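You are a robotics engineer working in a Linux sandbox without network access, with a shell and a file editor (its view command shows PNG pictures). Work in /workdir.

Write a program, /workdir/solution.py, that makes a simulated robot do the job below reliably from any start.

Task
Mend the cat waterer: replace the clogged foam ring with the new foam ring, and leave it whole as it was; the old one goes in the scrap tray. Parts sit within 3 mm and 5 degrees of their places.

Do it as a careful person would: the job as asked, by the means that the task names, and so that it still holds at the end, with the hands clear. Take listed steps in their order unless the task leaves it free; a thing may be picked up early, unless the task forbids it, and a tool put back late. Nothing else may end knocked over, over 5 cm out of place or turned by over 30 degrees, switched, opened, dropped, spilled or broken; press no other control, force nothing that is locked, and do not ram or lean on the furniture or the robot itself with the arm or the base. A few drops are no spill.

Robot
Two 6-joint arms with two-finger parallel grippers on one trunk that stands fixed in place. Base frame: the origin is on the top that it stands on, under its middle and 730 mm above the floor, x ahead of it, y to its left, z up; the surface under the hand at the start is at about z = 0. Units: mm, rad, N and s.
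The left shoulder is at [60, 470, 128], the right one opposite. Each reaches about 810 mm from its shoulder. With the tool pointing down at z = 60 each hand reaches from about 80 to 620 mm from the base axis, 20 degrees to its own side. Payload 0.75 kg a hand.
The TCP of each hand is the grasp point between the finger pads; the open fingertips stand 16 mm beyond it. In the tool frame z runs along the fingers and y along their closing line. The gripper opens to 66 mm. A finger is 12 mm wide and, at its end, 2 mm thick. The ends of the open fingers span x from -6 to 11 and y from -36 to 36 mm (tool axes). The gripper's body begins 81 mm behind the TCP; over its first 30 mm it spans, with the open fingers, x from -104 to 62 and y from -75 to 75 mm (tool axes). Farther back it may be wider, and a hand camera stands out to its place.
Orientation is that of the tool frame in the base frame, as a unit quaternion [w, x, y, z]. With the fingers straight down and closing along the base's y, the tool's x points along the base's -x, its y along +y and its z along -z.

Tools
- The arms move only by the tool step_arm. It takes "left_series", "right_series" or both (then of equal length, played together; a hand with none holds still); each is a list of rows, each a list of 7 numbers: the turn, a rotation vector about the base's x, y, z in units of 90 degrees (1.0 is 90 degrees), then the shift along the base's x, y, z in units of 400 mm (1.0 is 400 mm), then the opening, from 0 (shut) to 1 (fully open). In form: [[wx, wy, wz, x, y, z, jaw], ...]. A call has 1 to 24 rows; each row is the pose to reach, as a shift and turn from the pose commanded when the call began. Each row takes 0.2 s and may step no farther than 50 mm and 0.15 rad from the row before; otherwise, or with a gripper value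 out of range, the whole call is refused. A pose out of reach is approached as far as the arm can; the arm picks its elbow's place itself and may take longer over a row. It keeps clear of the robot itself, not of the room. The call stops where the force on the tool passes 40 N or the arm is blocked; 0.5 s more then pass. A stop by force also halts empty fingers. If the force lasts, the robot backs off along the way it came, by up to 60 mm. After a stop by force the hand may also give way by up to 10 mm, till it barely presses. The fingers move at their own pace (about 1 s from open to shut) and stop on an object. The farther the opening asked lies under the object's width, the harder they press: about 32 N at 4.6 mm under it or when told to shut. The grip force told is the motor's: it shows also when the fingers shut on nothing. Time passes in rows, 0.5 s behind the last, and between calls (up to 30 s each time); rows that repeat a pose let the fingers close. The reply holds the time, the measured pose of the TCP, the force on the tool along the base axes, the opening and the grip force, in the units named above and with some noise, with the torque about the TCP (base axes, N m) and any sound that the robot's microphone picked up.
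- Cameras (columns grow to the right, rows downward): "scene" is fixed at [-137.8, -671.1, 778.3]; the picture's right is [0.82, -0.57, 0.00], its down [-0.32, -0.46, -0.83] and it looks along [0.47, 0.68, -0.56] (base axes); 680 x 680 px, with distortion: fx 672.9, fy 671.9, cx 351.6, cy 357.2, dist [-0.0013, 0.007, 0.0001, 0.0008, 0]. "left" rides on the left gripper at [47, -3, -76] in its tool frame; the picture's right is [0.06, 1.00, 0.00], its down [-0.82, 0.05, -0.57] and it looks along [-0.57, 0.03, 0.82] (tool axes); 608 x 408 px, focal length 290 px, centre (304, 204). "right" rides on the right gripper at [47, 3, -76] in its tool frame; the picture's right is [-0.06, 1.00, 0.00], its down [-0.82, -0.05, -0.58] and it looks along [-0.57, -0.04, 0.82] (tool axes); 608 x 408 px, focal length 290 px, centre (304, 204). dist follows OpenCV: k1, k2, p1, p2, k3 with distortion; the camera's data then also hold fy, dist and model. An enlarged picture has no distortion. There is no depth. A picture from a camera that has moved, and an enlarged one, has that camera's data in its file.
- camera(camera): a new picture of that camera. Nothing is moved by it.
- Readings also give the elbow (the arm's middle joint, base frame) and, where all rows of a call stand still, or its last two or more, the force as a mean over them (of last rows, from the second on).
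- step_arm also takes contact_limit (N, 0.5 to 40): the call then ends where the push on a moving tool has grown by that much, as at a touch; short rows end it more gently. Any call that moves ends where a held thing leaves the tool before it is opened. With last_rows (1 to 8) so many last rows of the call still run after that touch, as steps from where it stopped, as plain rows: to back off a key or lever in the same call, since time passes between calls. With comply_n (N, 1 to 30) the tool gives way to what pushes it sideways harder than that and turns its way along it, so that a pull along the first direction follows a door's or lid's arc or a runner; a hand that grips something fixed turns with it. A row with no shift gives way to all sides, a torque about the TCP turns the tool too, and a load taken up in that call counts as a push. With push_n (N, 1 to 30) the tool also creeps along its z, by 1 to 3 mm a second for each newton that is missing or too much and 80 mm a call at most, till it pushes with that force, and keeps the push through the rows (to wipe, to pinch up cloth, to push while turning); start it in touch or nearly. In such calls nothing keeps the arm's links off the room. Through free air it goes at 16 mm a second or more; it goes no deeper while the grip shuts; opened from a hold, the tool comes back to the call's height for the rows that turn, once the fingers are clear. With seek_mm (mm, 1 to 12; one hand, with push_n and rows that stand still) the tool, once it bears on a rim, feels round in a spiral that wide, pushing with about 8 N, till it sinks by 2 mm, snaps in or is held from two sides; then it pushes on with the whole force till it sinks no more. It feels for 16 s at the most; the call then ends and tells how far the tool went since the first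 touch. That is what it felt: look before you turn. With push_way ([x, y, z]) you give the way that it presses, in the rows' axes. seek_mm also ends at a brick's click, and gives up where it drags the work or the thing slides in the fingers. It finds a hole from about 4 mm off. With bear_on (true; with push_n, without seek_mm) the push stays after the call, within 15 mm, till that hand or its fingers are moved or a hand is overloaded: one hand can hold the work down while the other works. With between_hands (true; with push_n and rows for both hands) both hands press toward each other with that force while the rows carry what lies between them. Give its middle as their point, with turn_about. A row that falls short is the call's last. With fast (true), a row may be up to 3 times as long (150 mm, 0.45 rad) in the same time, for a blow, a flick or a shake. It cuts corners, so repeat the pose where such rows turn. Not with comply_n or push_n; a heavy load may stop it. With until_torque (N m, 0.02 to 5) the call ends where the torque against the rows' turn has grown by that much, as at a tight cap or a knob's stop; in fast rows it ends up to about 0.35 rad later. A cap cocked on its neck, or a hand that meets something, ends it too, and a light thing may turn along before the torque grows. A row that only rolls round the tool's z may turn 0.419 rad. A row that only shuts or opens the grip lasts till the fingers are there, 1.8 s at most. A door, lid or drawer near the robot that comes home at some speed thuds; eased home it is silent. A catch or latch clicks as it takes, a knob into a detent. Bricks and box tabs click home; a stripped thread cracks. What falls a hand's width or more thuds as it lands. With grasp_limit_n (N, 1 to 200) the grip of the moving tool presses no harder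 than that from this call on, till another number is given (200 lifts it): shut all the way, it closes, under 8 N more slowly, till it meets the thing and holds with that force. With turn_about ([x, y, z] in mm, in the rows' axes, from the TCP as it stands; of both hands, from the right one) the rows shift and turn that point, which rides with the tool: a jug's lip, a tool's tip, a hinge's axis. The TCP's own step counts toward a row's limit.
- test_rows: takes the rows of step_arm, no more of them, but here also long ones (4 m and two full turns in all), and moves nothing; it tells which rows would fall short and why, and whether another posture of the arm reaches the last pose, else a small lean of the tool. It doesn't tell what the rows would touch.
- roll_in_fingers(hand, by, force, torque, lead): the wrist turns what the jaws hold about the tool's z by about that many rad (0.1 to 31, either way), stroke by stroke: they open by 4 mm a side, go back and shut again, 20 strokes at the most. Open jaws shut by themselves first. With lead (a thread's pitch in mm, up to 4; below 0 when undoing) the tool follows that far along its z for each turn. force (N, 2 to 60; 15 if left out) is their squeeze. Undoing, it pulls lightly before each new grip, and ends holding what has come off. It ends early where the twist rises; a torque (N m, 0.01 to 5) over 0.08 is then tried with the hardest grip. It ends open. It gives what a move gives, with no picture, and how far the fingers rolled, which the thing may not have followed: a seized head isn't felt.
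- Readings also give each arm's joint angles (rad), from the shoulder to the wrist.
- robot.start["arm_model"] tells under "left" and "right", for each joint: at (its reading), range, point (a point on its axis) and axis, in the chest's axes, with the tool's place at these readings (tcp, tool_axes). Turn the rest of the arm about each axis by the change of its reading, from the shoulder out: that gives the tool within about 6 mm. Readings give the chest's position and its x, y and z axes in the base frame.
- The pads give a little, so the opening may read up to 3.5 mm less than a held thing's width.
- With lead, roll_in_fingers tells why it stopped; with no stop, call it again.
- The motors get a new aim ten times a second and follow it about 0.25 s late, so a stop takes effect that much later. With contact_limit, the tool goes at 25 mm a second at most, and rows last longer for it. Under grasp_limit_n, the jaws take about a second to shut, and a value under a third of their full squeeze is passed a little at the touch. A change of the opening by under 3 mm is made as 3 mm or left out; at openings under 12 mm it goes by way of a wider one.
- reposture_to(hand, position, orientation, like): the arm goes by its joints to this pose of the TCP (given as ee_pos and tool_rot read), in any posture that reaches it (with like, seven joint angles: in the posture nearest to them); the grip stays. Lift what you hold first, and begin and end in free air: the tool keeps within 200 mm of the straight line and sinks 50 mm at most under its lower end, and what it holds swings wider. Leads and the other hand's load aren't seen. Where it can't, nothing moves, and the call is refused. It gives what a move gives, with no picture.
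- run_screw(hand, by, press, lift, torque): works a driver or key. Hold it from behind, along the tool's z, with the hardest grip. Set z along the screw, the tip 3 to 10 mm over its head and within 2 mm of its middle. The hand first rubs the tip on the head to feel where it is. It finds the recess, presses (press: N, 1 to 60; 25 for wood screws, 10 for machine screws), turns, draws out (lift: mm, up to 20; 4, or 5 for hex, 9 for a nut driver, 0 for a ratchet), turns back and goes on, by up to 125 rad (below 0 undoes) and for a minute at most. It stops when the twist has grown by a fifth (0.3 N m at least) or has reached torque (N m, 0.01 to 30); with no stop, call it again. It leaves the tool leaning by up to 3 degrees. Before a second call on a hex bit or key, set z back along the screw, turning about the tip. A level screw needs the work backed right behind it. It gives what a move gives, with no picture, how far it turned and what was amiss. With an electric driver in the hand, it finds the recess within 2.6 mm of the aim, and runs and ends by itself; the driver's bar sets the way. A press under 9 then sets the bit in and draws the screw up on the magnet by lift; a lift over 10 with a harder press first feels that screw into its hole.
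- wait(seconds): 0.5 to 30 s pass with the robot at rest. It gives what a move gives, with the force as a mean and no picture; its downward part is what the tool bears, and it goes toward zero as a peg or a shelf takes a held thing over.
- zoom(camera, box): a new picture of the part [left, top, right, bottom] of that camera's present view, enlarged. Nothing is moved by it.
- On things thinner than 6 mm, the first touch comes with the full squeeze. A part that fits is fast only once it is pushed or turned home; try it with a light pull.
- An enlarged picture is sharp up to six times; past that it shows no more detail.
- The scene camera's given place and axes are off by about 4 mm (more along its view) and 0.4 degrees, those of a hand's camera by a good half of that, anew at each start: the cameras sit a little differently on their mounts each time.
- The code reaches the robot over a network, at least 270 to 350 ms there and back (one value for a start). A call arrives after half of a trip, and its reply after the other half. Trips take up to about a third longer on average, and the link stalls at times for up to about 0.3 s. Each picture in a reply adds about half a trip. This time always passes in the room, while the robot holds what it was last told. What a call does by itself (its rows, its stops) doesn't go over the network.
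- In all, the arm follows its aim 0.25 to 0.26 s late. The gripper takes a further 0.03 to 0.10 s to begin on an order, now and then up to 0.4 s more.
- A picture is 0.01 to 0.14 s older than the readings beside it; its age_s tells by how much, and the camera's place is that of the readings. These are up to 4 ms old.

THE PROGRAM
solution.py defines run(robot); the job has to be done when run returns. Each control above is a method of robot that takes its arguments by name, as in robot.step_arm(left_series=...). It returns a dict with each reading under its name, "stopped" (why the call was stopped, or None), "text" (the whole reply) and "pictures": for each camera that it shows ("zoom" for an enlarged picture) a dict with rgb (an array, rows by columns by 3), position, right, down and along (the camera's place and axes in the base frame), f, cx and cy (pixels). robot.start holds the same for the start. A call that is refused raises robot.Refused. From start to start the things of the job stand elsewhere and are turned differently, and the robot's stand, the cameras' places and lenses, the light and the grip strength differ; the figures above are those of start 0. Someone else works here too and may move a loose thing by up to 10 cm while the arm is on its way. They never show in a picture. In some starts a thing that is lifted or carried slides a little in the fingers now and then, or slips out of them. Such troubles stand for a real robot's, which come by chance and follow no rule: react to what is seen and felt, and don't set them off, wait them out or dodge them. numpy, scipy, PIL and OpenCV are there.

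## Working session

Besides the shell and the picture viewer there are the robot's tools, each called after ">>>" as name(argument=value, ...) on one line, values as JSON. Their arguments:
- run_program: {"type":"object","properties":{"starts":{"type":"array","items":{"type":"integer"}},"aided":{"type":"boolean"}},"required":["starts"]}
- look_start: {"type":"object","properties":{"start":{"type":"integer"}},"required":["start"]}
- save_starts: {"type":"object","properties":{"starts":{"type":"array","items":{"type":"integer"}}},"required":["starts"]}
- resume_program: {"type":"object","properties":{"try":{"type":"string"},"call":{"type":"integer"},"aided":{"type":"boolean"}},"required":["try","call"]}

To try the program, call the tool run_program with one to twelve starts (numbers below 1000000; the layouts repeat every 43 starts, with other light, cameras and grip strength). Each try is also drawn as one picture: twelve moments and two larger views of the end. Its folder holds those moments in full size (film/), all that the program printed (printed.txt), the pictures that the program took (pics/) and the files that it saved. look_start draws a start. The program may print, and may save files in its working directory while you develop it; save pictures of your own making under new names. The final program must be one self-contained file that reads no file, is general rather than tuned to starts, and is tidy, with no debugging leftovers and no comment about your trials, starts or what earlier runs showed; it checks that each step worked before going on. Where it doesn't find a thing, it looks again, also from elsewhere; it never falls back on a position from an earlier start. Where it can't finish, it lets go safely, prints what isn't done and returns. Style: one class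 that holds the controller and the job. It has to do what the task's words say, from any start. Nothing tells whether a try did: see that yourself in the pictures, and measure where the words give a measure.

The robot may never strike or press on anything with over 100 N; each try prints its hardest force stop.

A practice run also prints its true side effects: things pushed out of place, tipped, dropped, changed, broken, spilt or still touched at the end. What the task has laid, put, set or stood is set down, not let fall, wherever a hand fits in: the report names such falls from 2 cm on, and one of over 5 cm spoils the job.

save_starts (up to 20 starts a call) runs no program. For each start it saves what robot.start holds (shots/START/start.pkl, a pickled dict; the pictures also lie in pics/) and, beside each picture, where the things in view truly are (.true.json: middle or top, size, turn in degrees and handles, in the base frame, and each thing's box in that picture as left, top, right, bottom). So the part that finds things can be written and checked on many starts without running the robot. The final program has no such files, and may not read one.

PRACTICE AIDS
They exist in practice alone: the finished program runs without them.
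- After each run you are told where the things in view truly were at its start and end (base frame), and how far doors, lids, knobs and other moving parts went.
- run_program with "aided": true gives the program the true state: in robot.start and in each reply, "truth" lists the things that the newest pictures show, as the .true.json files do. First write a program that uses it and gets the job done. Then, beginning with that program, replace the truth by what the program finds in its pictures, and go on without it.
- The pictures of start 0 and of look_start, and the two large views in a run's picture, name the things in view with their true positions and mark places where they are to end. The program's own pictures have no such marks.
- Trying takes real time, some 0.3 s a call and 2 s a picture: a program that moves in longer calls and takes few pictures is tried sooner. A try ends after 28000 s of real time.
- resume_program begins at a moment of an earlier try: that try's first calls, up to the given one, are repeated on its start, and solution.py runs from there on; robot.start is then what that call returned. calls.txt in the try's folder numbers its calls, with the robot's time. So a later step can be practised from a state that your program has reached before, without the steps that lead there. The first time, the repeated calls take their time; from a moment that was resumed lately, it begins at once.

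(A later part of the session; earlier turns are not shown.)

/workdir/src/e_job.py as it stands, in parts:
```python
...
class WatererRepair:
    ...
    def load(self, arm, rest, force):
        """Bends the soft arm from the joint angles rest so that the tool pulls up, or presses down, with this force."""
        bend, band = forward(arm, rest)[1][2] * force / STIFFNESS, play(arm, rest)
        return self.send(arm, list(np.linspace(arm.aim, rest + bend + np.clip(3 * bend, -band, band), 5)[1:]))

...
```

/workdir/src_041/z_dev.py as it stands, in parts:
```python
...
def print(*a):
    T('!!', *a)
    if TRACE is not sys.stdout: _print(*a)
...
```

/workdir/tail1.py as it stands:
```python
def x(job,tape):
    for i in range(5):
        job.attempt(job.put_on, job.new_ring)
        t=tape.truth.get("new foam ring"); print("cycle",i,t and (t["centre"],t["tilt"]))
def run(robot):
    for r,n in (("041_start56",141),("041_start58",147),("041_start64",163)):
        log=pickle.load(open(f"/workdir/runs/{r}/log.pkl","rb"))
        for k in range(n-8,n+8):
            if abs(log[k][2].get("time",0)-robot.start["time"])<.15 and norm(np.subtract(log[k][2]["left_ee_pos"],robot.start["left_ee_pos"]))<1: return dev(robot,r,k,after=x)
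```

```bash
cd /workdir && cat src/a_base.py src/b_parts.py src/z_dev.py; cat dr.py dr2.py lib.py ed.py t_fall.py
```

```text
import contextlib
import itertools
from types import SimpleNamespace

import cv2
import numpy as np
from numpy.linalg import inv, norm
from scipy.optimize import least_squares
from scipy.spatial.transform import Rotation

DEG = np.pi / 180
PAD = 3.0   # the middle of the finger pads lies this far along the tool's x from the TCP


# ---------------------------------------------------------------- poses (4 x 4 matrices)

def frame(pos=(0, 0, 0), turn=(0, 0, 0)):
    """The pose with this position and this rotation vector."""
    pose = np.eye(4)
    pose[:3, :3], pose[:3, 3] = cv2.Rodrigues(np.array(turn, float))[0], pos
    return pose


def frame_of_axes(pos, axes):
    """The pose with this position and these x, y and z axes."""
    return frame(pos, Rotation.from_matrix(np.transpose(axes)).as_rotvec())


def between(a, b):
    """The shift and turn, in base axes, that lead from pose a to pose b."""
    return np.r_[b[:3, 3] - a[:3, 3], Rotation.from_matrix(b[:3, :3] @ a[:3, :3].T).as_rotvec()]


def moved(pose, shift, turn=(0, 0, 0)):
    """A pose after a shift and a turn about its own origin, both in base axes."""
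    out = frame(turn=turn) @ pose
    out[:3, 3] = pose[:3, 3] + shift
    return out


def at_height(pose, z):
    return moved(pose, (0, 0, z - pose[2, 3]))


def placed(pose, points):
    return points @ pose[:3, :3].T + pose[:3, 3]


def tilt(pose):
    return np.arccos(np.clip(pose[2, 2], -1, 1))


def heading(pose):
    return np.arctan2(pose[1, 0] - pose[0, 1], pose[0, 0] + pose[1, 1])


def hand_pose(pos, yaw=0.0, lean=0.0):
    """A tool pose with the fingers down, or leaning toward the direction yaw."""
    return frame(pos, (0, 0, yaw)) @ frame(turn=(0, np.pi - lean, 0))


def grid(*axes):
    return np.stack(np.meshgrid(*axes, indexing="ij"), -1).reshape(-1, len(axes))


def span(reach, step):
    count = int(np.ceil(reach / step))
    return np.linspace(-reach, reach, 2 * count + 1)


# ---------------------------------------------------------------- the parts
# Heights count from the basin's foot with the waterer whole, so a part in its place has the basin's pose.
# Edges are rows of a point and a direction; solids are rings (r0, r1, z0, z1); walls are (r, z0, z1).

COLOURS = {"pink": (335, 28, 0.10), "green": (145, 35, 0.16),       # hue, width, least saturation
           "blue": (212, 22, 0.40), "red": (357, 16, 0.45)}


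def line(a, b, count):
    way = np.subtract(b, a)
    return np.c_[a + np.outer((np.arange(count) + 0.5) / count, way), np.tile(way / norm(way), (count, 1))]


def repeated(count, edges):
    turns = [frame(turn=(0, 0, 2 * np.pi * i / count)) for i in range(count)]
    return np.vstack([np.c_[placed(t, edges[:, :3]), placed(t, edges[:, 3:])] for t in turns])


def circles(*rings):
    return np.vstack([repeated(int(np.clip(2 * r, 30, 110)), np.array([[r, 0, z, 0, 1, 0.0]])) for r, z in rings])


def bars(count, r0, r1, z, inner, outer):
    return repeated(count, np.vstack([line((r0, s * inner, z), (r1, s * outer, z), 3) for s in (-0.5, 0.5)]))


def petals():
    a = np.linspace(-1.7, 1.7, 11)
    return repeated(8, np.c_[18 + 8.6 * np.cos(a), 7.1 * np.sin(a), 0 * a + 129.3, -1.2 * np.sin(a), np.cos(a), 0 * a])


def tint(name, r, z):
    return name, circles((r, z))[::3, :3]


def make_part(name, edges, solids, **more):
    """Besides its shape, a part has the height of its foot and top and the room that it takes with the hand round
    it. The grip on it has a height, a turn and a width, and the fingers come at it with a given opening.
    Slants are the angles, in degrees, at which it may lie after a fall. Heading is its turn in the waterer."""
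    plain = dict(pattern=np.zeros((0, 6)), fold=0, walls=[], tints=[], room=50, twist=0, opening=66, soft=False,
                 slants=(15, 30), pose=None, heading=None)
    return SimpleNamespace(name=name, edges=edges, solids=solids, **{**plain, **more})


def make_ring(name, tints):
    return make_part(name, circles((27.9, 36), (19.6, 36.6), (27.9, 6.2), (19.7, 6.5)), [(19.7, 28, 6, 36.5)],
                     walls=[(28, 6, 36)], tints=tints, foot=6, top=38, grip=34, width=51, soft=True,
                     slants=(25, 55, 90))


def make_parts():
    basin = make_part(
        "basin", circles((84.7, 67.7), (79.3, 68.3), (77.9, 48.6), (70, 48.6), (70, 11), (64, 5), (79, 3)),
        [(79.5, 84, 49, 68), (70, 79, 0, 49), (0, 70, 0, 5)], foot=0, top=70, room=88, grip=0)
    pump = make_part(
        "pump", circles((16.9, 37.5), (18.6, 6.3)), [(0, 18.6, 6, 35.5), (0, 16.9, 35, 37.5)], walls=[(18.7, 8, 35)],
        foot=6, top=49, grip=34, width=37.4, opening=58, slants=(25, 55, 90))
    riser = make_part(
        "riser tube", circles((26, 40.5), (6.8, 120.8), (4.8, 121)), [(0, 26, 39, 41), (0, 7.5, 41, 121)],
        walls=[(7.9, 48, 118)], foot=39, top=122, grip=108, width=14.5, opening=36, slants=(20, 40, 60, 80, 102))
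    tray = make_part(
        "filter tray", circles((75.3, 62.3), (70.8, 62.1), (70.8, 54.5), (14.3, 86), (8.7, 86)),
        [(9, 14.3, 54, 86), (71, 75.3, 50, 62), (9, 75, 50, 54.5)], pattern=bars(18, 30, 63, 54.5, 2.3, 2.3),
        fold=18, tints=[tint("green", 73, 62)], foot=50, top=86, room=77, grip=82, width=30, opening=52)
    carbon = make_part(
        "carbon filter", circles((67.8, 61), (60.7, 61), (29.5, 61), (20.4, 81.1), (16.5, 82)),
        [(16.5, 20.4, 61, 82), (16.5, 67.8, 54, 61)], pattern=bars(6, 33, 59, 61, 8, 14),
        fold=6, foot=54, top=82, room=68, grip=83, width=40.7, opening=62)
    lid = make_part(
        "steel top", circles((86, 77.4), (85.6, 71), (81.7, 77.7), (78.1, 72.9), (28.5, 73.5), (25.2, 99.2),
                             (21.5, 99.5)),
        [(21.5, 26, 74, 99.5), (81.7, 86, 70, 77.4), (21.5, 86, 70, 73)], pattern=bars(24, 62, 74, 73.3, 2.3, 2.3),
        walls=[(26.6, 78, 97)], fold=24, foot=64, top=100, room=87, grip=96, width=53.5)
    flower = make_part(
        "flower spout", circles((9.8, 132.3), (12, 108)), [(0, 21, 126, 129), (0, 12, 108, 126)], pattern=petals(),
        walls=[(12, 108, 124)], tints=[tint("pink", 18, 130)], fold=8, foot=108, top=136, grip=132, width=50,
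        twist=67.5 * DEG, slants=(30, 57, 90, 125, 165))
    old, new = make_ring("clogged foam ring", []), make_ring("new foam ring", [tint("blue", 24, 37)])
    return basin, pump, old, new, riser, tray, carbon, lid, flower


def joined(parts):
    """These parts in their places as one shape, with the colours of the top one and the pattern of the top disc."""
    disc = max(reversed(parts), key=lambda part: part.fold > 0 and part.room > 60)
    return make_part("waterer", np.vstack([part.edges for part in parts]), sum((part.solids for part in parts), []),
                     walls=sum((part.walls for part in parts), []), tints=parts[-1].tints,
                     pattern=disc.pattern, fold=disc.fold)


def squashed(ring, gap, across):
    """A foam ring between fingers that close along the direction across."""
    scale = np.eye(3) - max(0, 1 - gap / 55.6) * np.outer(across, across)
    return make_part(ring.name, ring.edges @ np.kron(np.eye(2), scale), ring.solids, tints=ring.tints)


def askew(part):
    """How far a part's pattern is turned from the way that it sat in the waterer."""
    if not part.fold or part.heading is None:
        return 0.0
    return np.angle(np.exp(1j * part.fold * (heading(part.pose) - part.heading))) / part.fold


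def lowest(part, pose):
    """The height of a part's lowest point at this pose."""
    return min(z * pose[2, 2] - r * np.sin(tilt(pose)) for _, r, *ends in part.solids for z in ends) + pose[2, 3]


def resting(part, pose, place):
    """This pose shifted till the part's middle is over a place and its lowest point at the height of that."""
    middle = placed(pose, np.array([0, 0, (part.foot + part.top) / 2]))
    return moved(pose, place - np.r_[middle[:2], lowest(part, pose)])


def stood(part, pose, floor):
    """The pose of a part that stands upright on a floor, below its middle at this pose."""
    middle = placed(pose, np.array([0, 0, (part.foot + part.top) / 2]))
    return frame((*middle[:2], floor - part.foot), (0, 0, heading(pose)))


def finger(side, gap, length):
    """Corners of a finger's end and of its cross-section some way back, in the tool frame."""
    return np.array([[PAD + x * (4.6 + 0.19 * back), side * (gap / 2 + out * (4.2 + 0.44 * back)), 16 - back]
                     for back in (0, length) for x, out in ((-1, 0), (1, 0), (1, 1), (-1, 1))])


def hand_points(gap):
    """Points on the fingers and on the near end of the gripper's body, in the tool frame."""
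    body = grid(np.linspace(-104, 62, 12), np.linspace(-75, 75, 11), [-81])
    return np.vstack([body] + [finger(side, gap, back) for side in (-1, 1) for back in range(12, 97, 12)])


def fingertips(gap):
    ends = [finger(side, gap, 20) for side in (-1, 1)]
    return make_part("fingertips", np.vstack([line(c[a], c[b], 8) for c in ends
                                              for a, b in ((0, 1), (0, 4), (2, 6))]), [])




# ================================================================ development harness (not part of the final file)
import pickle, sys, traceback, json, time
np.set_printoptions(precision=1, suppress=True, linewidth=220)
TRACE = open('trace.txt', 'w') if not globals().get('OFFLINE') else sys.stdout
_print = print
def T(*a): _print(*a, file=TRACE, flush=True)
def print(*a):
    T('!!', *a)
    if TRACE is not sys.stdout: _print(*a)
class Break(BaseException): pass
class Tape:
    brk = False
    """Logs every call; first replays the calls of an earlier run from its log."""
    def __init__(s, robot, replay=None, upto=0):
        s.r, s.log, s.n, s.upto, s.truth, s.last = robot, [], 0, upto, {}, None
        s.Refused = getattr(robot, 'Refused', KeyError)
        s.old = pickle.load(open(f'/workdir/runs/{replay}/log.pkl', 'rb')) if replay else None
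        s.start = s.keep('start', {}, s.thaw(s.old[0][2]) if replay else dict(robot.start))
    def thaw(s, r):
        r = dict(r); r['pictures'] = {k: {**p, 'rgb': cv2.imdecode(p['png'], 1)} for k, p in r.get('pictures', {}).items()}; return r
    def keep(s, name, kw, r):
        o = dict(r); o['pictures'] = {k: {**{a: b for a, b in p.items() if a != 'rgb'}, 'png': p['png'] if 'png' in p else cv2.imencode('.png', np.asarray(p['rgb'], np.uint8))[1]} for k, p in (r.get('pictures') or {}).items()}
        s.log.append((name, kw, o))
        if 'left_ee_pos' in r: s.last = r
        if o['pictures']: s.truth = {t['name']: t for t in r.get('truth') or []}
        return r
    def __getattr__(s, name):
        def call(**kw):
            if s.brk and s.n == s.upto: s.brk = False; raise Break()
            s.n += 1
            if s.old and s.n <= s.upto:
                if s.n >= len(s.old): raise SystemExit('end of log')
                assert s.old[s.n][0] == name, (s.n, s.old[s.n][0], name)
                return s.keep(name, s.old[s.n][1], s.thaw(s.old[s.n][2]))
            if s.r is None: raise SystemExit('end of replay')
            return s.keep(name, kw, getattr(s.r, name)(**kw))
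        return call
    def save(s): pickle.dump(s.log, open('log.pkl', 'wb'))
def instrument(job, tape):
    g = globals(); depth = [0]
    def where(): return '/'.join(f.name for f in traceback.extract_stack() if f.name in vars(WatererRepair) and f.name not in ('mend', 'send', 'attempt'))
    send = job.send
    def traced(arm, aims, **kw):
        try: return send(arm, aims, **kw)
        finally:
            r = tape.last; extra = [l for l in r['text'].split('\n') if not l.startswith(('left_', 'right_', 'time', 'chest', 'stopped')) and 'joints allow' not in l]
            T(tape.n, arm.name[0].upper(), where(), arm.pose[:3, 3], 'F', r.get(arm.name + '_mean force') or r[arm.name + '_force'], 'gap', arm.gap, r[arm.name + '_grip_force'], (r['stopped'] or '').replace('stopped in ', '').replace('the force on the tool changed by as much as was asked', 'touch')[:60], *extra)
    job.send = traced
    def wrap(name):
        f = g[name]
        def w(view, shape, *a, **k):
            depth[0] += 1
            try: pose, q = f(view, shape, *a, **k)
            finally: depth[0] -= 1
            if not depth[0]:
                t = next((t for n, t in tape.truth.items() if shape.name in n and 'leaflet' not in n), None); e = ''
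                if t and 'centre' in t:
                    ref = next((p for p in job.parts if p.name == shape.name), job.basin)
                    e = 'err %s true yaw %s tilt %s' % (placed(pose, np.array([0, 0, (ref.foot + ref.top) / 2])) - t['centre'], t.get('yaw'), t.get('tilt'))
                T(tape.n, '  see', name, shape.name, pose[:3, 3], np.degrees([-pose[1, 2], pose[0, 2], heading(pose)]), 'q %.2f' % q, e)
                if g.get('SEEN') is not None: SEEN.append((tape.n, SimpleNamespace(**vars(view)), shape, pose, q, a, k))
            return pose, q
        g[name] = w
    wrap('locate'); wrap('refine'); wrap('locate_fallen')
def dev(robot, replay=None, upto=0, body=None, after=None):
    tape = Tape(robot, replay, upto); job = WatererRepair(tape); instrument(job, tape); globals()['JOB'] = job
    tape.brk = bool(after)
    try:
        try: (body or WatererRepair.mend)(job)
        except Break: after(job, tape)
    except Exception: T(traceback.format_exc()[-1500:]); print(traceback.format_exc()[-120:])
    finally:
        if robot is not None: tape.save()
    for a in job.arms: T(a.name, 'skew', a.skew * 1e3, 'mount', a.mount)
    print('calls', tape.n, 'time', tape.last['time'])
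    return job

def mishaps(plan):
    """plan: {(part name, nth lift): (dx, dy, height of lowest point or None, lean deg, yaw deg)}: the hand drops the part there"""
    def body(job):
        let_up, count = job.let_up, {}
        def hook():
            let_up()
            for arm in job.arms:
                part = arm.holds
                if part is None or not any(f.name == 'grasp' for f in traceback.extract_stack()): continue
                count[part.name] = count.get(part.name, 0) + 1
                what = plan.get((part.name, count[part.name]))
                if not what: continue
                dx, dy, z, lean, yaw = what
                goal = moved(arm.pose, (dx, dy, 0))
                if lean: goal = hand_pose(goal[:3, 3], outward(arm, goal[:3, 3]) + yaw * DEG, lean * DEG)
                job.move(arm, goal)
                if z: job.move(arm, moved(goal, (0, 0, z - lowest(part, goal @ arm.held))), step=10)
                print('DROP', part.name, what)
                arm.holds = None; job.set_jaw(arm, 66); job.move(arm, moved(arm.pose, (0, 0, 60))); arm.holds = part; job.note_slip(arm)
        job.let_up = hook; job.mend()
    return body
"""dump the fits of a run (with its own solution.py) to /tmp/RUN.pkl for offline vision work"""
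import sys,io,contextlib,pickle,re
def load(run):
    src=open(f'/workdir/runs/{run}/solution.py').read(); g={'OFFLINE':True,'SEEN':[]}; buf=io.StringIO()
    src=src.replace('def run(robot): dev(robot,','def run(robot): dev(None,').replace('def run(robot): dev(robot)','def run(robot): dev(None)')
    with contextlib.redirect_stdout(buf):
        exec(compile(src,'s','exec'),g); Tape=g['Tape']
        class T2(Tape):
            def __init__(s,robot,replay=None,upto=0): Tape.__init__(s,None,run,10**6)
        g['Tape']=T2
        class R: start=pickle.load(open(f'/workdir/runs/{run}/log.pkl','rb'))[0][2]
        try: g['run'](R)
        except SystemExit: pass
    return g
if __name__=='__main__':
    for run in sys.argv[1:]:
        g=load(run); out=[]
        for n,v,sh,T,q,a,k in g['SEEN']: v.maps={}; out.append((n,v,sh,T,q,a,k))
        pickle.dump(out,open(f'/tmp/{run}.pkl','wb'))
"""dump only the waterer-related fits of a run, pictures as PNG, to cache/RUN.pkl"""
import sys,pickle,cv2,numpy as np
from dr import load
for run in sys.argv[1:]:
    g=load(run); out=[]; pics={}
    for n,v,sh,T,q,a,k in g['SEEN']:
        if n not in pics: pics[n]=(cv2.imencode('.png',v.rgb)[1],cv2.imencode('.png',(v.free*255).astype(np.uint8))[1],v.pose,v.f,v.centre)
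        out.append((n,sh,T,q,a,k))
    pickle.dump((pics,out),open(f'cache/{run}.pkl','wb'))
for _f in ('a_base','b_parts','c_vision','d_arm','e_job'): exec(open(f'/workdir/src/{_f}.py').read())
import json,pickle,glob,time
from mont import mont
np.set_printoptions(precision=2,suppress=True,linewidth=200)
def draw(v,sh,T,k=2,others=(),im=None,col=(0,0,255)):
    if im is None: im=cv2.resize(v.rgb[...,::-1],None,fx=k,fy=k,interpolation=cv2.INTER_CUBIC)
    for p in project(v,placed(T,outline(v,sh,T,np.vstack([sh.edges,sh.pattern]),others)[0])):
        if abs(p).max()<3000: cv2.circle(im,tuple(int(x) for x in ((p+.5)*k-.5)*16),14,col,-1,cv2.LINE_AA,4)
    return im
def truth_of(s):
    t=json.load(open(f'/workdir/shots/{s}/pics/000_scene.true.json')); t=t if isinstance(t,list) else t['things']; return {x['name']:x for x in t}
def cached(run):
    pics,out=pickle.load(open(f'/workdir/cache/{run}.pkl','rb'))
    def view(n):
        a,b,pose,f,c=pics[n]
        return SimpleNamespace(rgb=cv2.imdecode(a,1),free=cv2.imdecode(b,0).astype(np.float32)/255,pose=pose,f=f,centre=c,maps={})
    return view,out
import re
def sub(path, old, new):
    s=open(path).read(); assert s.count(old)==1,(path,old[:60],s.count(old)); open(path,'w').write(s.replace(old,new))
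def method(name,new,path='src/e_job.py'):
    s=open(path).read()
    m=re.search(r'    def %s\(.*?\n(?=\n    (def |@|# ---)|\n\ndef )'%name,s,re.S); assert m,name
    open(path,'w').write(s[:m.start()]+new.strip('\n')+'\n'+s[m.end():])
def func(name,new,path):
    s=open(path).read()
    m=re.search(r'^def %s\(.*?\n(?=\n\n|\Z)'%name,s,re.S|re.M); assert m,name
    open(path,'w').write(s[:m.start()]+new.strip('\n')+'\n'+s[m.end():])
A,B,C,D,E=['src/'+n+'.py' for n in ('a_base','b_parts','c_vision','d_arm','e_job')]
exec(open('lib.py').read())
import sys
S=pickle.load(open('/tmp/028_start11.pkl','rb'))
parts=make_parts(); basin,pump,old,new,riser=parts[:5]
for n in (164,166,168,171,177):
    E=[e for e in S if e[0]==n]; v=E[0][1]; v.maps={}
    for p in (basin,pump,old): p.pose=frame((360,201,7.8))
    known=[basin,pump,old]; others=[(o.solids,o.pose) for o in known]
    c=np.array([416,230,71.]); az=np.arctan2(29,56)
    g=frame(turn=38*DEG*np.array([-np.sin(az),np.cos(az),0])); g=moved(g,c-placed(g,np.array([0,0,80.5])))
    w=without(v,known)
    p1,q1=locate(v,riser,g,6,FALLEN,others); p2,q2=locate(w,riser,g,6,FALLEN,others)
    edges=riser.edges
    shown=sample(w.free, project(w, placed(p2, outline(w, riser, p2, edges, others)[0]))).sum()/len(outline(w,riser,p2,edges)[0])
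    t=time.time(); riser.pose=frame((360,201,7.8))
    p3,q3=locate_fallen(v,riser,[(np.array([360,201,7.8])+[0,0,f],80) for f in (6,35,65)],known)
    print(n,placed(p1,np.array([0,0,80.5])),round(tilt(p1)/DEG),round(q1,2),'| masked',round(q2,2),round(shown,2),'| search',placed(p3,np.array([0,0,80.5])),round(tilt(p3)/DEG),round(q3,2),round(time.time()-t), 'score true',search(w,riser,p2,grid(span(3,1.5),span(3,1.5),[0]),others,2.2)[0].round(2),search(w,riser,p3,grid(span(3,1.5),span(3,1.5),[0]),others,2.2)[0].round(2))
```

```bash
cd /workdir && rm -rf src_042 && cp -r src src_042 && sed -i 's/("041_start64",163)/("041_start64",139)/' tail1.py && ./build.sh "$(cat tail1.py)" && cat src/d_arm.py && cat sl.py rg.py && for s in 56 58 64; do echo == $s; grep -n "find_scrap_tray" runs/041_start$s/trace.txt | tail -2 | cut -c1-150; done; ls runs | tail -5
```

```text
# ---------------------------------------------------------------- the arms' model

JOINTS = [0, 1, 3, 4, 5, 6]
PLAY = np.array([2.0, 8.0, 5.0, 2.2, 3.5, 3.5]) * 1e-3      # half the dead band that friction gives each joint, rad
PLAY_GROWTH = np.array([0, 25, 0, 0, 0, 0]) * 1e-6          # and what it gains for each mm of the hand's lever
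STILL = np.array([0.6, 1.2, 1.2, 1.5, 1.2, 2.5]) * 1e-3     # smaller joint moves are left out
STIFFNESS = np.array([180, 180, 300, 75, 75, 30]) * 1e3     # N mm / rad
HAND, STRETCH = 200.0, 592.0                                # from wrist to TCP, and at most from shoulder to wrist


def told_pose(reply, name):
    w, x, y, z = reply[name + "_tool_rot"]
    return frame(reply[name + "_ee_pos"], Rotation.from_quat([x, y, z, w]).as_rotvec())


def make_arm(name, start):
    """An arm's geometry and state. Its joints read q, truly stand at q + skew, and are commanded to aim.
    Its camera is told to be at one pose on the tool, and truly lies off that by mount."""
    model, chest = start["arm_model"][name], np.array(start["chest position"])
    axes = np.array(model["axis"])[JOINTS]
    return SimpleNamespace(
        name=name, zero=np.array(model["at"])[JOINTS], axes=axes / norm(axes, axis=1, keepdims=True),
        points=np.array(model["point"])[JOINTS] + chest, tool=frame_of_axes(model["tcp"] + chest, model["tool_axes"]),
        camera=inv(told_pose(start, name)) @ make_view(start["pictures"][name]).pose, mount=np.zeros(3),
        skew=np.zeros(6), jaw=1.0, holds=None)


def outward(arm, pos):
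    """The direction from the arm's shoulder to a place."""
    return np.arctan2(pos[1] - arm.points[0, 1], pos[0] - arm.points[0, 0])


def distance(arm, pose):
    return norm(pose[:2, 3] - arm.points[0, :2])


def within_reach(arm, pose):
    """A tool pose, shifted level toward or away from the shoulder till the arm reaches it with a bent elbow."""
    wrist = placed(pose, np.array([0, 0, -HAND])) - arm.points[1]
    out = norm(wrist[:2])
    return moved(pose, wrist * [1, 1, 0] * (np.clip(out, 190, np.sqrt(STRETCH ** 2 - wrist[2] ** 2)) / out - 1))


def forward(arm, q):
    """The tool's pose and the Jacobian at the joint angles q."""
    chain, axes, points = np.eye(4), [], []
    for axis, point, angle in zip(arm.axes, arm.points, q - arm.zero):
        axes.append(chain[:3, :3] @ axis)
        points.append(placed(chain, point))
        chain = frame(points[-1], axes[-1] * angle) @ frame(-points[-1]) @ chain
    pose = chain @ arm.tool
    return pose, np.c_[np.cross(axes, pose[:3, 3] - points), axes].T


def solve(arm, pose, q):
    """Joint angles near q that put the tool at this pose, or as near as they get."""
    weight = np.array([1, 1, 1, 200, 200, 200.0])
    for _ in range(30):
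        now, jacobian = forward(arm, q)
        miss, jacobian = weight * between(now, pose), weight[:, None] * jacobian
        if np.abs(miss).max() < 0.01:
            break
        step = np.linalg.solve(jacobian.T @ jacobian + 25 * np.eye(6), jacobian.T @ miss)
        q = q + step / max(1, np.abs(step).max() / 0.3)
    return q


def play(arm, q):
    return PLAY + PLAY_GROWTH * np.abs(forward(arm, q)[1][2])


def plan(arm, poses):
    """Joint aims that lead the tool through these poses in spite of the friction, and each joint's last way."""
    q, held, lag, way, aims = arm.q, arm.q, arm.aim - arm.q, np.zeros(6), []
    for pose in poses:
        q = solve(arm, pose, q + arm.skew) - arm.skew
        if q[2] < min(0.35, arm.q[2] - 0.02):       # a straight elbow can't be steered
            raise InterruptedError(f"The {arm.name} arm does not reach that far")
        moves, band = np.abs(q - held) > STILL, play(arm, q)
        way = np.where(moves, np.sign(q - held), way)
        held = np.where(moves | (way * (q - held) > 0), q, held)
        lag = np.where(way != 0, way * band, np.clip(lag, -band / 2, band / 2))
        aims.append(held + lag)
    return aims, way


def anchor(arm, before, way):
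    """Corrects the aim on record after a move: a joint that was sent on trails its aim by the play, or by less if
    it has not moved. The rows count from the aim, so what is amiss in it then stays out of later moves."""
    travel, expected = np.abs(arm.q - before), arm.q + way * play(arm, arm.q)
    slid = (travel > 0.0015) | (travel.max() > 0.12)
    arm.aim = np.where((way != 0) & (slid | (way * (arm.aim - expected) > 0)), expected, arm.aim)


def fit_skew(arm, sights, place, doubt):
    """The joints' offsets and the waterer's pose that agree best with these sights of it, each one a pair of
    joint angles and its pose in the tool frame. It stands upright, within doubt (mm) of this place."""
    def misses(x):
        out = [x[:6] / 0.04, x[6:] / doubt]
        for q, seen in sights:
            pose = forward(arm, q + x[:6])[0] @ seen
            noise = (norm(seen[:3, 3]) / 200) ** 2
            miss = np.r_[(placed(pose, [0, 0, 70.0]) - [0, 0, 70] - place - x[6:]) / 0.8, pose[:2, 2] / 0.002] / noise
            out.append(miss / (1 + miss @ miss / 50) ** 0.25)
        return np.concatenate(out)
    x = least_squares(misses, np.r_[arm.skew, 0, 0, 0], x_scale=[0.01] * 6 + [3] * 3).x
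    return x[:6], place + x[6:]


import re,glob,sys
for d in sorted(sum((glob.glob(f'runs/{p}*') for p in sys.argv[1:]),[])):
    cur=None;last=''
    for l in open(d+'/trace.txt'):
        m=re.search(r'see \w+ (.*?) \[',l)
        if m and m[1]!='waterer': last=m[1]
        m=re.match(r'(\d+) ([LR]) (\S+) \[(.*?)\].*gap (\S+) (\S+) (row \d+)?(.*)',l)
        if m and 'grasp/set_jaw' in l and 'foam' in last: cur=[d[5:],last[:3],m[1],m[2]]
        if cur and (l.startswith('!!') or 'release' in l):
            print(*cur,'SLIP' if 'slipped' in l else 'ok' if 'release' in l else l.strip()); cur=None
        if cur and m: cur.append('%s z%.0f %s/%s%s'%(m[3].replace('/move','').split('/')[-1][:3],float(m[4].split()[2]),m[5],m[6],'!' if 'left the' in l else ''))
import re,glob,sys
for d in sorted(sum((glob.glob(f'runs/{p}*') for p in sys.argv[1:]),[])):
    L=open(d+'/trace.txt').read().split('\n'); out=[];cur=None;last=''
    for i,l in enumerate(L):
        m=re.search(r'see \w+ (.*?) \[',l)
        if m and m[1]!='waterer': last=m[1]
        g=re.search(r'gap (\S+) (\S+)',l)
        if 'grasp/set_jaw' in l and 'foam' in last:
            cur=(cur or last[:3]+':')+(' %s/%s'%(g[1],g[2]) if float(g[1])<60 else ' |')
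        elif cur and 'grasp/rise' in l:
            cur+=' > %s/%s'%(g[1],g[2]); 
            if any('slipped' in x for x in L[i:i+5]): cur+=' SLIP'
            out.append(cur);cur=None
    print(d[5:],'  '.join(out))
== 56
140:120 L scrap_old_ring/find_scrap_tray/travel/move [254.5 416.5 288.5] F [1.85, -0.36, 1.91] gap 65.6 0.1 
160:137 L scrap_old_ring/find_scrap_tray/travel/move [257.4 415.3 279. ] F [0.38, 0.39, -1.27] gap 66.0 0.0 
== 58
144:123 L scrap_old_ring/find_scrap_tray/travel/move [258.1 414.2 295.4] F [0.64, -0.38, -1.99] gap 65.6 0.1 
168:144 L scrap_old_ring/find_scrap_tray/travel/move [256.8 414.4 282.3] F [0.52, 0.56, -1.86] gap 65.9 0.0 
== 64
142:121 L scrap_old_ring/find_scrap_tray/travel/move [258.2 413.6 287.2] F [0.31, -0.1, -1.7] gap 66.1 0.0 
162:138 L scrap_old_ring/find_scrap_tray/travel/move [251.4 415.2 281.2] F [0.52, 0.12, -1.51] gap 65.4 0.1 
041_start60
041_start61
041_start62
041_start63
041_start64
```

>>> resume_program(try="041_start56", call=138, aided=true)

```text
start 56: the program ran to its end; ended at 303 s after 0 calls; force stops 0; side effects: none; picture: runs/042_start56/film.png
truly, at the start (base frame, mm): new foam ring middle [267.0, -130.0, 25.0], turned 88.0 degrees; filter tray middle [360.0, 150.0, 77.0], turned -90.0 degrees; carbon filter middle [360.0, 150.0, 77.0], turned -90.0 degrees; steel top middle [360.0, 150.0, 91.0], turned -90.0 degrees; riser tube middle [360.0, 150.0, 90.0], turned -90.0 degrees; flower spout middle [360.0, 150.0, 131.0], turned -90.0 degrees; scrap top [310.0, 420.0, 13.0], turned -90.0 degrees; scrap tray middle [310.0, 420.0, 22.0], turned -90.0 degrees; red shorts middle [304.0, -429.0, 34.0], its own corners (two of the hem, then the upper outer ends) [[258.0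, -419.0, 1.0], [267.0, -548.0, 1.0], [371.0, -547.0, 5.0], [397.0, -399.0, 2.0]], the middle of its top edge [324.0, -505.0, 1.0], 18% lying open; waterer basin middle [360.0, 150.0, 44.0], turned -90.0 degrees; address label middle [240.0, 660.0, 77.0], turned -90.0 degrees; label feeder middle [266.0, 660.0, 40.0], turned -90.0 degrees; grey project board middle [360.0, 150.0, 5.0], turned -90.0 degrees; toy fish middle [97.0, 615.0, 13.0], turned -5.0 degrees; cat waterer leaflet middle [657.0, 150.0, 133.0], turned -90.0 degrees
truly, at the end (base frame, mm): new foam ring middle [267.0, -130.0, 25.0], turned 88.0 degrees; filter tray middle [228.0, 273.0, 27.0], turned -90.0 degrees; carbon filter middle [96.0, 170.0, 14.0], turned -91.0 degrees; steel top middle [457.0, 321.0, 27.0], turned -90.0 degrees; cordless pump middle [360.0, 150.0, 38.0], turned -90.0 degrees; riser tube middle [485.0, 473.0, 51.0], turned -91.0 degrees; flower spout middle [286.0, 3.0, 23.0], turned -89.0 degrees; clogged foam ring middle [312.0, 417.0, 29.0], turned -90.0 degrees; scrap top [310.0, 420.0, 13.0], turned -90.0 degrees; scrap tray middle [310.0, 420.0, 22.0], turned -90.0 degrees; address label middle [240.0, 660.0, 77.0], turned -90.0 degrees; red shorts middle [304.0, -429.0, 34.0], its own corners (two of the hem, then the upper outer ends) [[258.0, -419.0, 1.0], [267.0, -548.0, 1.0], [371.0, -547.0, 5.0], [397.0, -399.0, 2.0]], the middle of its top edge [324.0, -505.0, 1.0], 18% lying open; label feeder middle [266.0, 660.0, 40.0], turned -90.0 degrees; toy fish middle [97.0, 615.0, 13.0], turned -5.0 degrees; waterer basin middle [360.0, 150.0, 44.0], turned -90.0 degrees; grey project board middle [360.0, 150.0, 5.0], turned -90.0 degrees
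```

```bash
cd /workdir && cat runs/042_start56/printed.txt; sed -n 134,143p runs/041_start56/calls.txt | cut -c1-140; python3 -c "
import pickle
log=pickle.load(open('runs/041_start56/log.pkl','rb'))
for k in range(134,144): print(k,log[k][0],log[k][2].get('time'),log[k][2].get('left_ee_pos'))
"; sed -n 158,170p runs/041_start56/trace.txt | cut -c1-170
```

```text
134 296.1 s step_arm
135 298.6 s step_arm
136 298.9 s camera
137 302.1 s step_arm
138 302.4 s camera
139 306.3 s step_arm
140 306.6 s camera
141 309.0 s step_arm
142 309.3 s camera
143 313.1 s step_arm
134 step_arm 296.1 [314.7, 419.8, 32.5]
135 step_arm 298.6 [314.2, 421.7, 90.5]
136 camera None None
137 step_arm 302.1 [254.3, 421.9, 281.9]
138 camera None None
139 step_arm 306.3 [323.5, 157.9, 128.9]
140 camera None None
141 step_arm 309.0 [323.4, 155.5, 132.8]
142 camera None None
143 step_arm 313.1 [282.8, 305.3, 314.1]
135 L scrap_old_ring/stand_at/set_down/release/rise/move [316.8 416.5  89. ] F [0.02, -0.26, -2.27] gap 66.0 0.1 
136   see locate clogged foam ring [314.8 415.    6.4] [ 0.1 -0.3  0.1] q 0.78 
137 L scrap_old_ring/find_scrap_tray/travel/move [257.4 415.3 279. ] F [0.38, 0.39, -1.27] gap 66.0 0.0 
139 L seat_pump/sits/find/travel/move [322.8 151.9 128.6] F [0.3, -0.52, 1.34] gap 66.0 0.0 
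140   see locate waterer [363.1 149.8   8.1] [0.  0.1 0. ] q 0.65 
140   see refine waterer [363.1 149.8   8.1] [0.  0.1 0.1] q 0.65 
140   see locate pump [362.5 149.9   9.1] [ 0.1  0.1 -0. ] q 0.59 
140   see locate pump [362.4 150.1   9.1] [0.5 0.5 0. ] q 0.64 
141 L put_on/find/travel/move [322.7 149.5 132.5] F [-0.15, 0.05, -2.26] gap 66.0 0.0 
142   see locate waterer [362.7 149.4   8. ] [0.  0.  0.1] q 0.66 
142   see refine waterer [362.8 149.4   7.9] [0.  0.  0.2] q 0.66 
142   see locate pump [361.9 149.4   9.4] [ 0.   0.1 -0. ] q 0.63 
143 L put_on/take/make_way_for/travel/move [283.5 298.5 312.3] F [-0.19, -0.23, -1.39] gap 66.0 0.0 
```

>>> resume_program(try="041_start56", call=139, aided=true)

```text
start 56: the program ran to its end; ended at 750 s after 197 calls; force stops 0; side effects: none; picture: runs/043_start56/film.png
truly, at the start (base frame, mm): new foam ring middle [267.0, -130.0, 25.0], turned 88.0 degrees; filter tray middle [360.0, 150.0, 77.0], turned -90.0 degrees; carbon filter middle [360.0, 150.0, 77.0], turned -90.0 degrees; steel top middle [360.0, 150.0, 91.0], turned -90.0 degrees; riser tube middle [360.0, 150.0, 90.0], turned -90.0 degrees; flower spout middle [360.0, 150.0, 131.0], turned -90.0 degrees; scrap top [310.0, 420.0, 13.0], turned -90.0 degrees; scrap tray middle [310.0, 420.0, 22.0], turned -90.0 degrees; red shorts middle [304.0, -429.0, 34.0], its own corners (two of the hem, then the upper outer ends) [[258.0, -419.0, 1.0], [267.0, -548.0, 1.0], [371.0, -547.0, 5.0], [397.0, -399.0, 2.0]], the middle of its top edge [324.0, -505.0, 1.0], 18% lying open; waterer basin middle [360.0, 150.0, 44.0], turned -90.0 degrees; address label middle [240.0, 660.0, 77.0], turned -90.0 degrees; label feeder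 middle [266.0, 660.0, 40.0], turned -90.0 degrees; grey project board middle [360.0, 150.0, 5.0], turned -90.0 degrees; toy fish middle [97.0, 615.0, 13.0], turned -5.0 degrees; cat waterer leaflet middle [657.0, 150.0, 133.0], turned -90.0 degrees
truly, at the end (base frame, mm): new foam ring middle [360.0, 150.0, 31.0], turned 76.0 degrees; filter tray middle [228.0, 273.0, 27.0], turned -90.0 degrees; carbon filter middle [96.0, 170.0, 14.0], turned -91.0 degrees; steel top middle [457.0, 321.0, 27.0], turned -90.0 degrees; cordless pump middle [360.0, 151.0, 38.0], turned -90.0 degrees; riser tube middle [485.0, 473.0, 51.0], turned -91.0 degrees; flower spout middle [286.0, 3.0, 23.0], turned -89.0 degrees; clogged foam ring middle [312.0, 417.0, 29.0], turned -90.0 degrees; scrap top [310.0, 420.0, 13.0], turned -90.0 degrees; waterer basin middle [360.0, 151.0, 44.0], turned -90.0 degrees; grey project board middle [360.0, 150.0, 5.0], turned -90.0 degrees; scrap tray middle [310.0, 420.0, 22.0], turned -90.0 degrees; cat waterer leaflet middle [657.0, 150.0, 133.0], turned -90.0 degrees; red shorts middle [304.0, -429.0, 34.0], its own corners (two of the hem, then the upper outer ends) [[258.0, -419.0, 1.0], [267.0, -548.0, 1.0], [371.0, -547.0, 5.0], [397.0, -399.0, 2.0]], the middle of its top edge [324.0, -505.0, 1.0], 18% lying open
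cycle 0 ([360.0, 151.0, 31.0], 0)
cycle 1 ([360.0, 151.0, 31.0], 0)
cycle 2 ([359.0, 151.0, 31.0], 0)
cycle 3 ([360.0, 152.0, 31.0], 0)
cycle 4 ([360.0, 150.0, 31.0], 0)
calls 336 time 749.1
```

>>> resume_program(try="041_start58", call=146, aided=true)

```text
start 58: the program ran to its end; ended at 755 s after 186 calls; force stops 0; side effects: none; picture: runs/044_start58/film.png
truly, at the start (base frame, mm): new foam ring middle [285.0, -78.0, 25.0], turned -151.0 degrees; filter tray middle [360.0, 150.0, 77.0], turned -90.0 degrees; carbon filter middle [360.0, 150.0, 77.0], turned -90.0 degrees; steel top middle [360.0, 150.0, 91.0], turned -90.0 degrees; riser tube middle [360.0, 150.0, 90.0], turned -90.0 degrees; flower spout middle [360.0, 150.0, 131.0], turned -90.0 degrees; scrap top [310.0, 420.0, 13.0], turned -90.0 degrees; scrap tray middle [310.0, 420.0, 22.0], turned -90.0 degrees; red shorts middle [304.0, -429.0, 34.0], its own corners (two of the hem, then the upper outer ends) [[258.0, -419.0, 1.0], [267.0, -548.0, 1.0], [371.0, -547.0, 5.0], [397.0, -399.0, 2.0]], the middle of its top edge [324.0, -505.0, 1.0], 18% lying open; address label middle [240.0, 660.0, 77.0], turned -90.0 degrees; label feeder middle [266.0, 660.0, 40.0], turned -90.0 degrees; waterer basin middle [360.0, 150.0, 44.0], turned -90.0 degrees; grey project board middle [360.0, 150.0, 5.0], turned -90.0 degrees; toy fish middle [97.0, 615.0, 13.0], turned -5.0 degrees
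truly, at the end (base frame, mm): new foam ring middle [360.0, 153.0, 31.0], turned -160.0 degrees; filter tray middle [229.0, 273.0, 27.0], turned -91.0 degrees; carbon filter middle [101.0, 167.0, 14.0], turned -90.0 degrees; steel top middle [454.0, 311.0, 27.0], turned -89.0 degrees; cordless pump middle [359.0, 153.0, 38.0], turned -90.0 degrees; riser tube middle [125.0, -50.0, 42.0], turned -91.0 degrees; flower spout middle [487.0, 466.0, 23.0], turned -90.0 degrees; clogged foam ring middle [310.0, 416.0, 29.0], turned -91.0 degrees; scrap top [310.0, 420.0, 13.0], turned -90.0 degrees; waterer basin middle [359.0, 153.0, 44.0], turned -90.0 degrees; grey project board middle [360.0, 150.0, 5.0], turned -90.0 degrees; scrap tray middle [310.0, 420.0, 22.0], turned -90.0 degrees; cat waterer leaflet middle [657.0, 150.0, 133.0], turned -90.0 degrees; red shorts middle [304.0, -429.0, 34.0], its own corners (two of the hem, then the upper outer ends) [[258.0, -419.0, 1.0], [267.0, -548.0, 1.0], [371.0, -547.0, 5.0], [397.0, -399.0, 2.0]], the middle of its top edge [324.0, -505.0, 1.0], 18% lying open
cycle 0 ([361.0, 151.0, 31.0], 0)
cycle 1 ([360.0, 151.0, 31.0], 0)
cycle 2 ([360.0, 151.0, 31.0], 0)
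cycle 3 ([360.0, 153.0, 31.0], 0)
cycle 4 ([360.0, 153.0, 31.0], 0)
calls 332 time 754.9
```

```bash
cd /workdir; python3 sl.py 043 044 | cut -c1-330
```

```text
043_start56 clo 128 L set z40 56.0/1.0 ris z136 56.0/1.1 tra z76 56.0/1.0 set z46 56.0/1.2 low z32 53.6/7.4 ok
043_start56 new 149 R set z38 52.0/1.1 ris z134 49.2/0.9 tra z64 49.2/1.2 set z48 49.2/1.2 low z32 49.2/1.6 ok
043_start56 new 166 L set z26 54.4/0.2 ris z137 50.0/1.6 tra z98 50.0/1.2 set z101 50.0/1.5 set z100 50.0/1.1 low z74 54.8/4.3 low z40 55.6/2.3 ok
043_start56 new 184 L set z41 55.6/3.5 ris z139 55.6/3.6 tra z62 55.6/3.6 set z44 55.6/3.2 low z29 55.6/3.4 ok
043_start56 new 201 L set z26 54.4/0.6 ris z136 50.4/0.5 tra z102 50.4/1.5 set z99 50.4/1.1 set z102 50.4/1.2 set z99 50.4/1.4 set z99 50.4/0.8 low z74 54.4/5.2 low z44 55.2/2.2 ok
043_start56 new 224 L set z42 55.2/3.1 ris z137 55.2/3.1 tra z68 55.2/3.0 set z44 55.2/2.1 low z28 55.2/2.8 ok
043_start56 new 242 L set z25 54.4/0.8 ris z135 54.4/1.2 tra z100 54.4/0.4 set z93 54.4/0.8 set z92 54.4/0.9 low z61 53.6/3.7 low z52 54.0/3.6 low z51 54.4/2.1 low z44 54.0/2.0 ok
043_start56 new 264 L set z41 53.6/3.6 ris z138 54.0/3.6 tra z64 54.0/3.8 set z43 54.0/3.1 low z27 54.0/2.9 ok
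043_start56 new 282 L set z25 49.2/9.0 ris z135 43.2/2.8 tra z101 43.2/3.8 set z94 43.2/3.4 set z93 43.2/3.7 set z91 43.2/3.5 set z95 43.2/3.0 low z72 44.0/2.6 low z67 52.8/5.6 low z36 54.0/3.0 ok
043_start56 new 304 L set z43 53.6/3.8 ris z136 53.6/3.3 tra z68 53.6/3.7 set z44 53.6/3.5 low z29 53.6/3.8 ok
043_start56 new 325 L set z28 49.2/3.9 ris z140 48.0/1.8 tra z104 48.0/1.3 set z94 48.0/1.8 set z94 48.0/1.1 low z71 52.0/7.1 low z39 54.4/3.7 ok
044_start58 clo 135 L set z42 55.7/2.9 ris z134 55.7/3.7 tra z82 55.7/3.9 set z48 55.7/3.3 low z35 55.0/0.5 ok
044_start58 new 156 R set z38 50.9/2.6 ris z139 50.6/1.1 tra z64 50.6/1.9 set z46 50.6/1.2 low z34 50.6/1.8 ok
044_start58 new 173 L set z35 52.8/0.4 ris z133 49.0/1.4 tra z108 49.0/2.2 set z99 49.0/1.0 set z98 49.0/1.6 set z97 49.0/1.6 low z75 54.4/5.3 low z40 55.7/2.2 ok
044_start58 new 192 L set z40 55.7/2.0 ris z132 55.7/2.6 tra z61 55.7/1.8 set z43 55.7/1.8 low z27 50.9/1.1 ok
044_start58 new 210 L set z34 51.2/5.5 ris z135 45.4/2.0 tra z106 45.4/3.2 set z93 45.4/2.5 set z92 45.4/2.8 set z92 45.4/2.9 set z93 45.4/2.7 low z69 54.4/6.3 low z40 55.7/2.3 ok
044_start58 new 230 L set z39 55.4/3.4 ris z132 55.4/2.6 tra z61 55.4/2.8 set z43 55.4/2.9 low z28 54.7/0.4 ok
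044_start58 new 249 L set z35 53.4/0.8 ris z137 50.6/1.2 tra z103 50.6/1.3 set z95 50.6/0.5 set z94 50.6/1.0 low z40 55.0/2.2 ok
044_start58 new 266 L set z41 54.7/2.2 ris z133 51.2/1.1 tra z64 51.2/0.7 set z52 51.2/0.6 low z40 51.2/0.9 ok
044_start58 new 283 L set z35 54.4/0.5 ris z136 54.4/0.2 tra z107 54.4/0.6 set z92 54.4/1.0 set z97 54.4/0.8 set z93 54.4/0.8 set z93 54.4/1.1 low z56 53.8/4.3 low z41 54.1/3.4 ok
044_start58 new 303 L set z40 53.8/2.8 ris z131 54.1/2.9 tra z63 54.1/3.3 set z40 54.1/3.4 low z31 53.8/0.7 ok
044_start58 new 320 L set z34 51.5/0.9 ris z135 51.5/0.9 tra z104 51.5/0.6 set z92 51.5/1.0 set z91 51.5/0.9 set z91 51.5/1.2 set z90 51.5/1.4 low z37 54.1/4.2 ok
```

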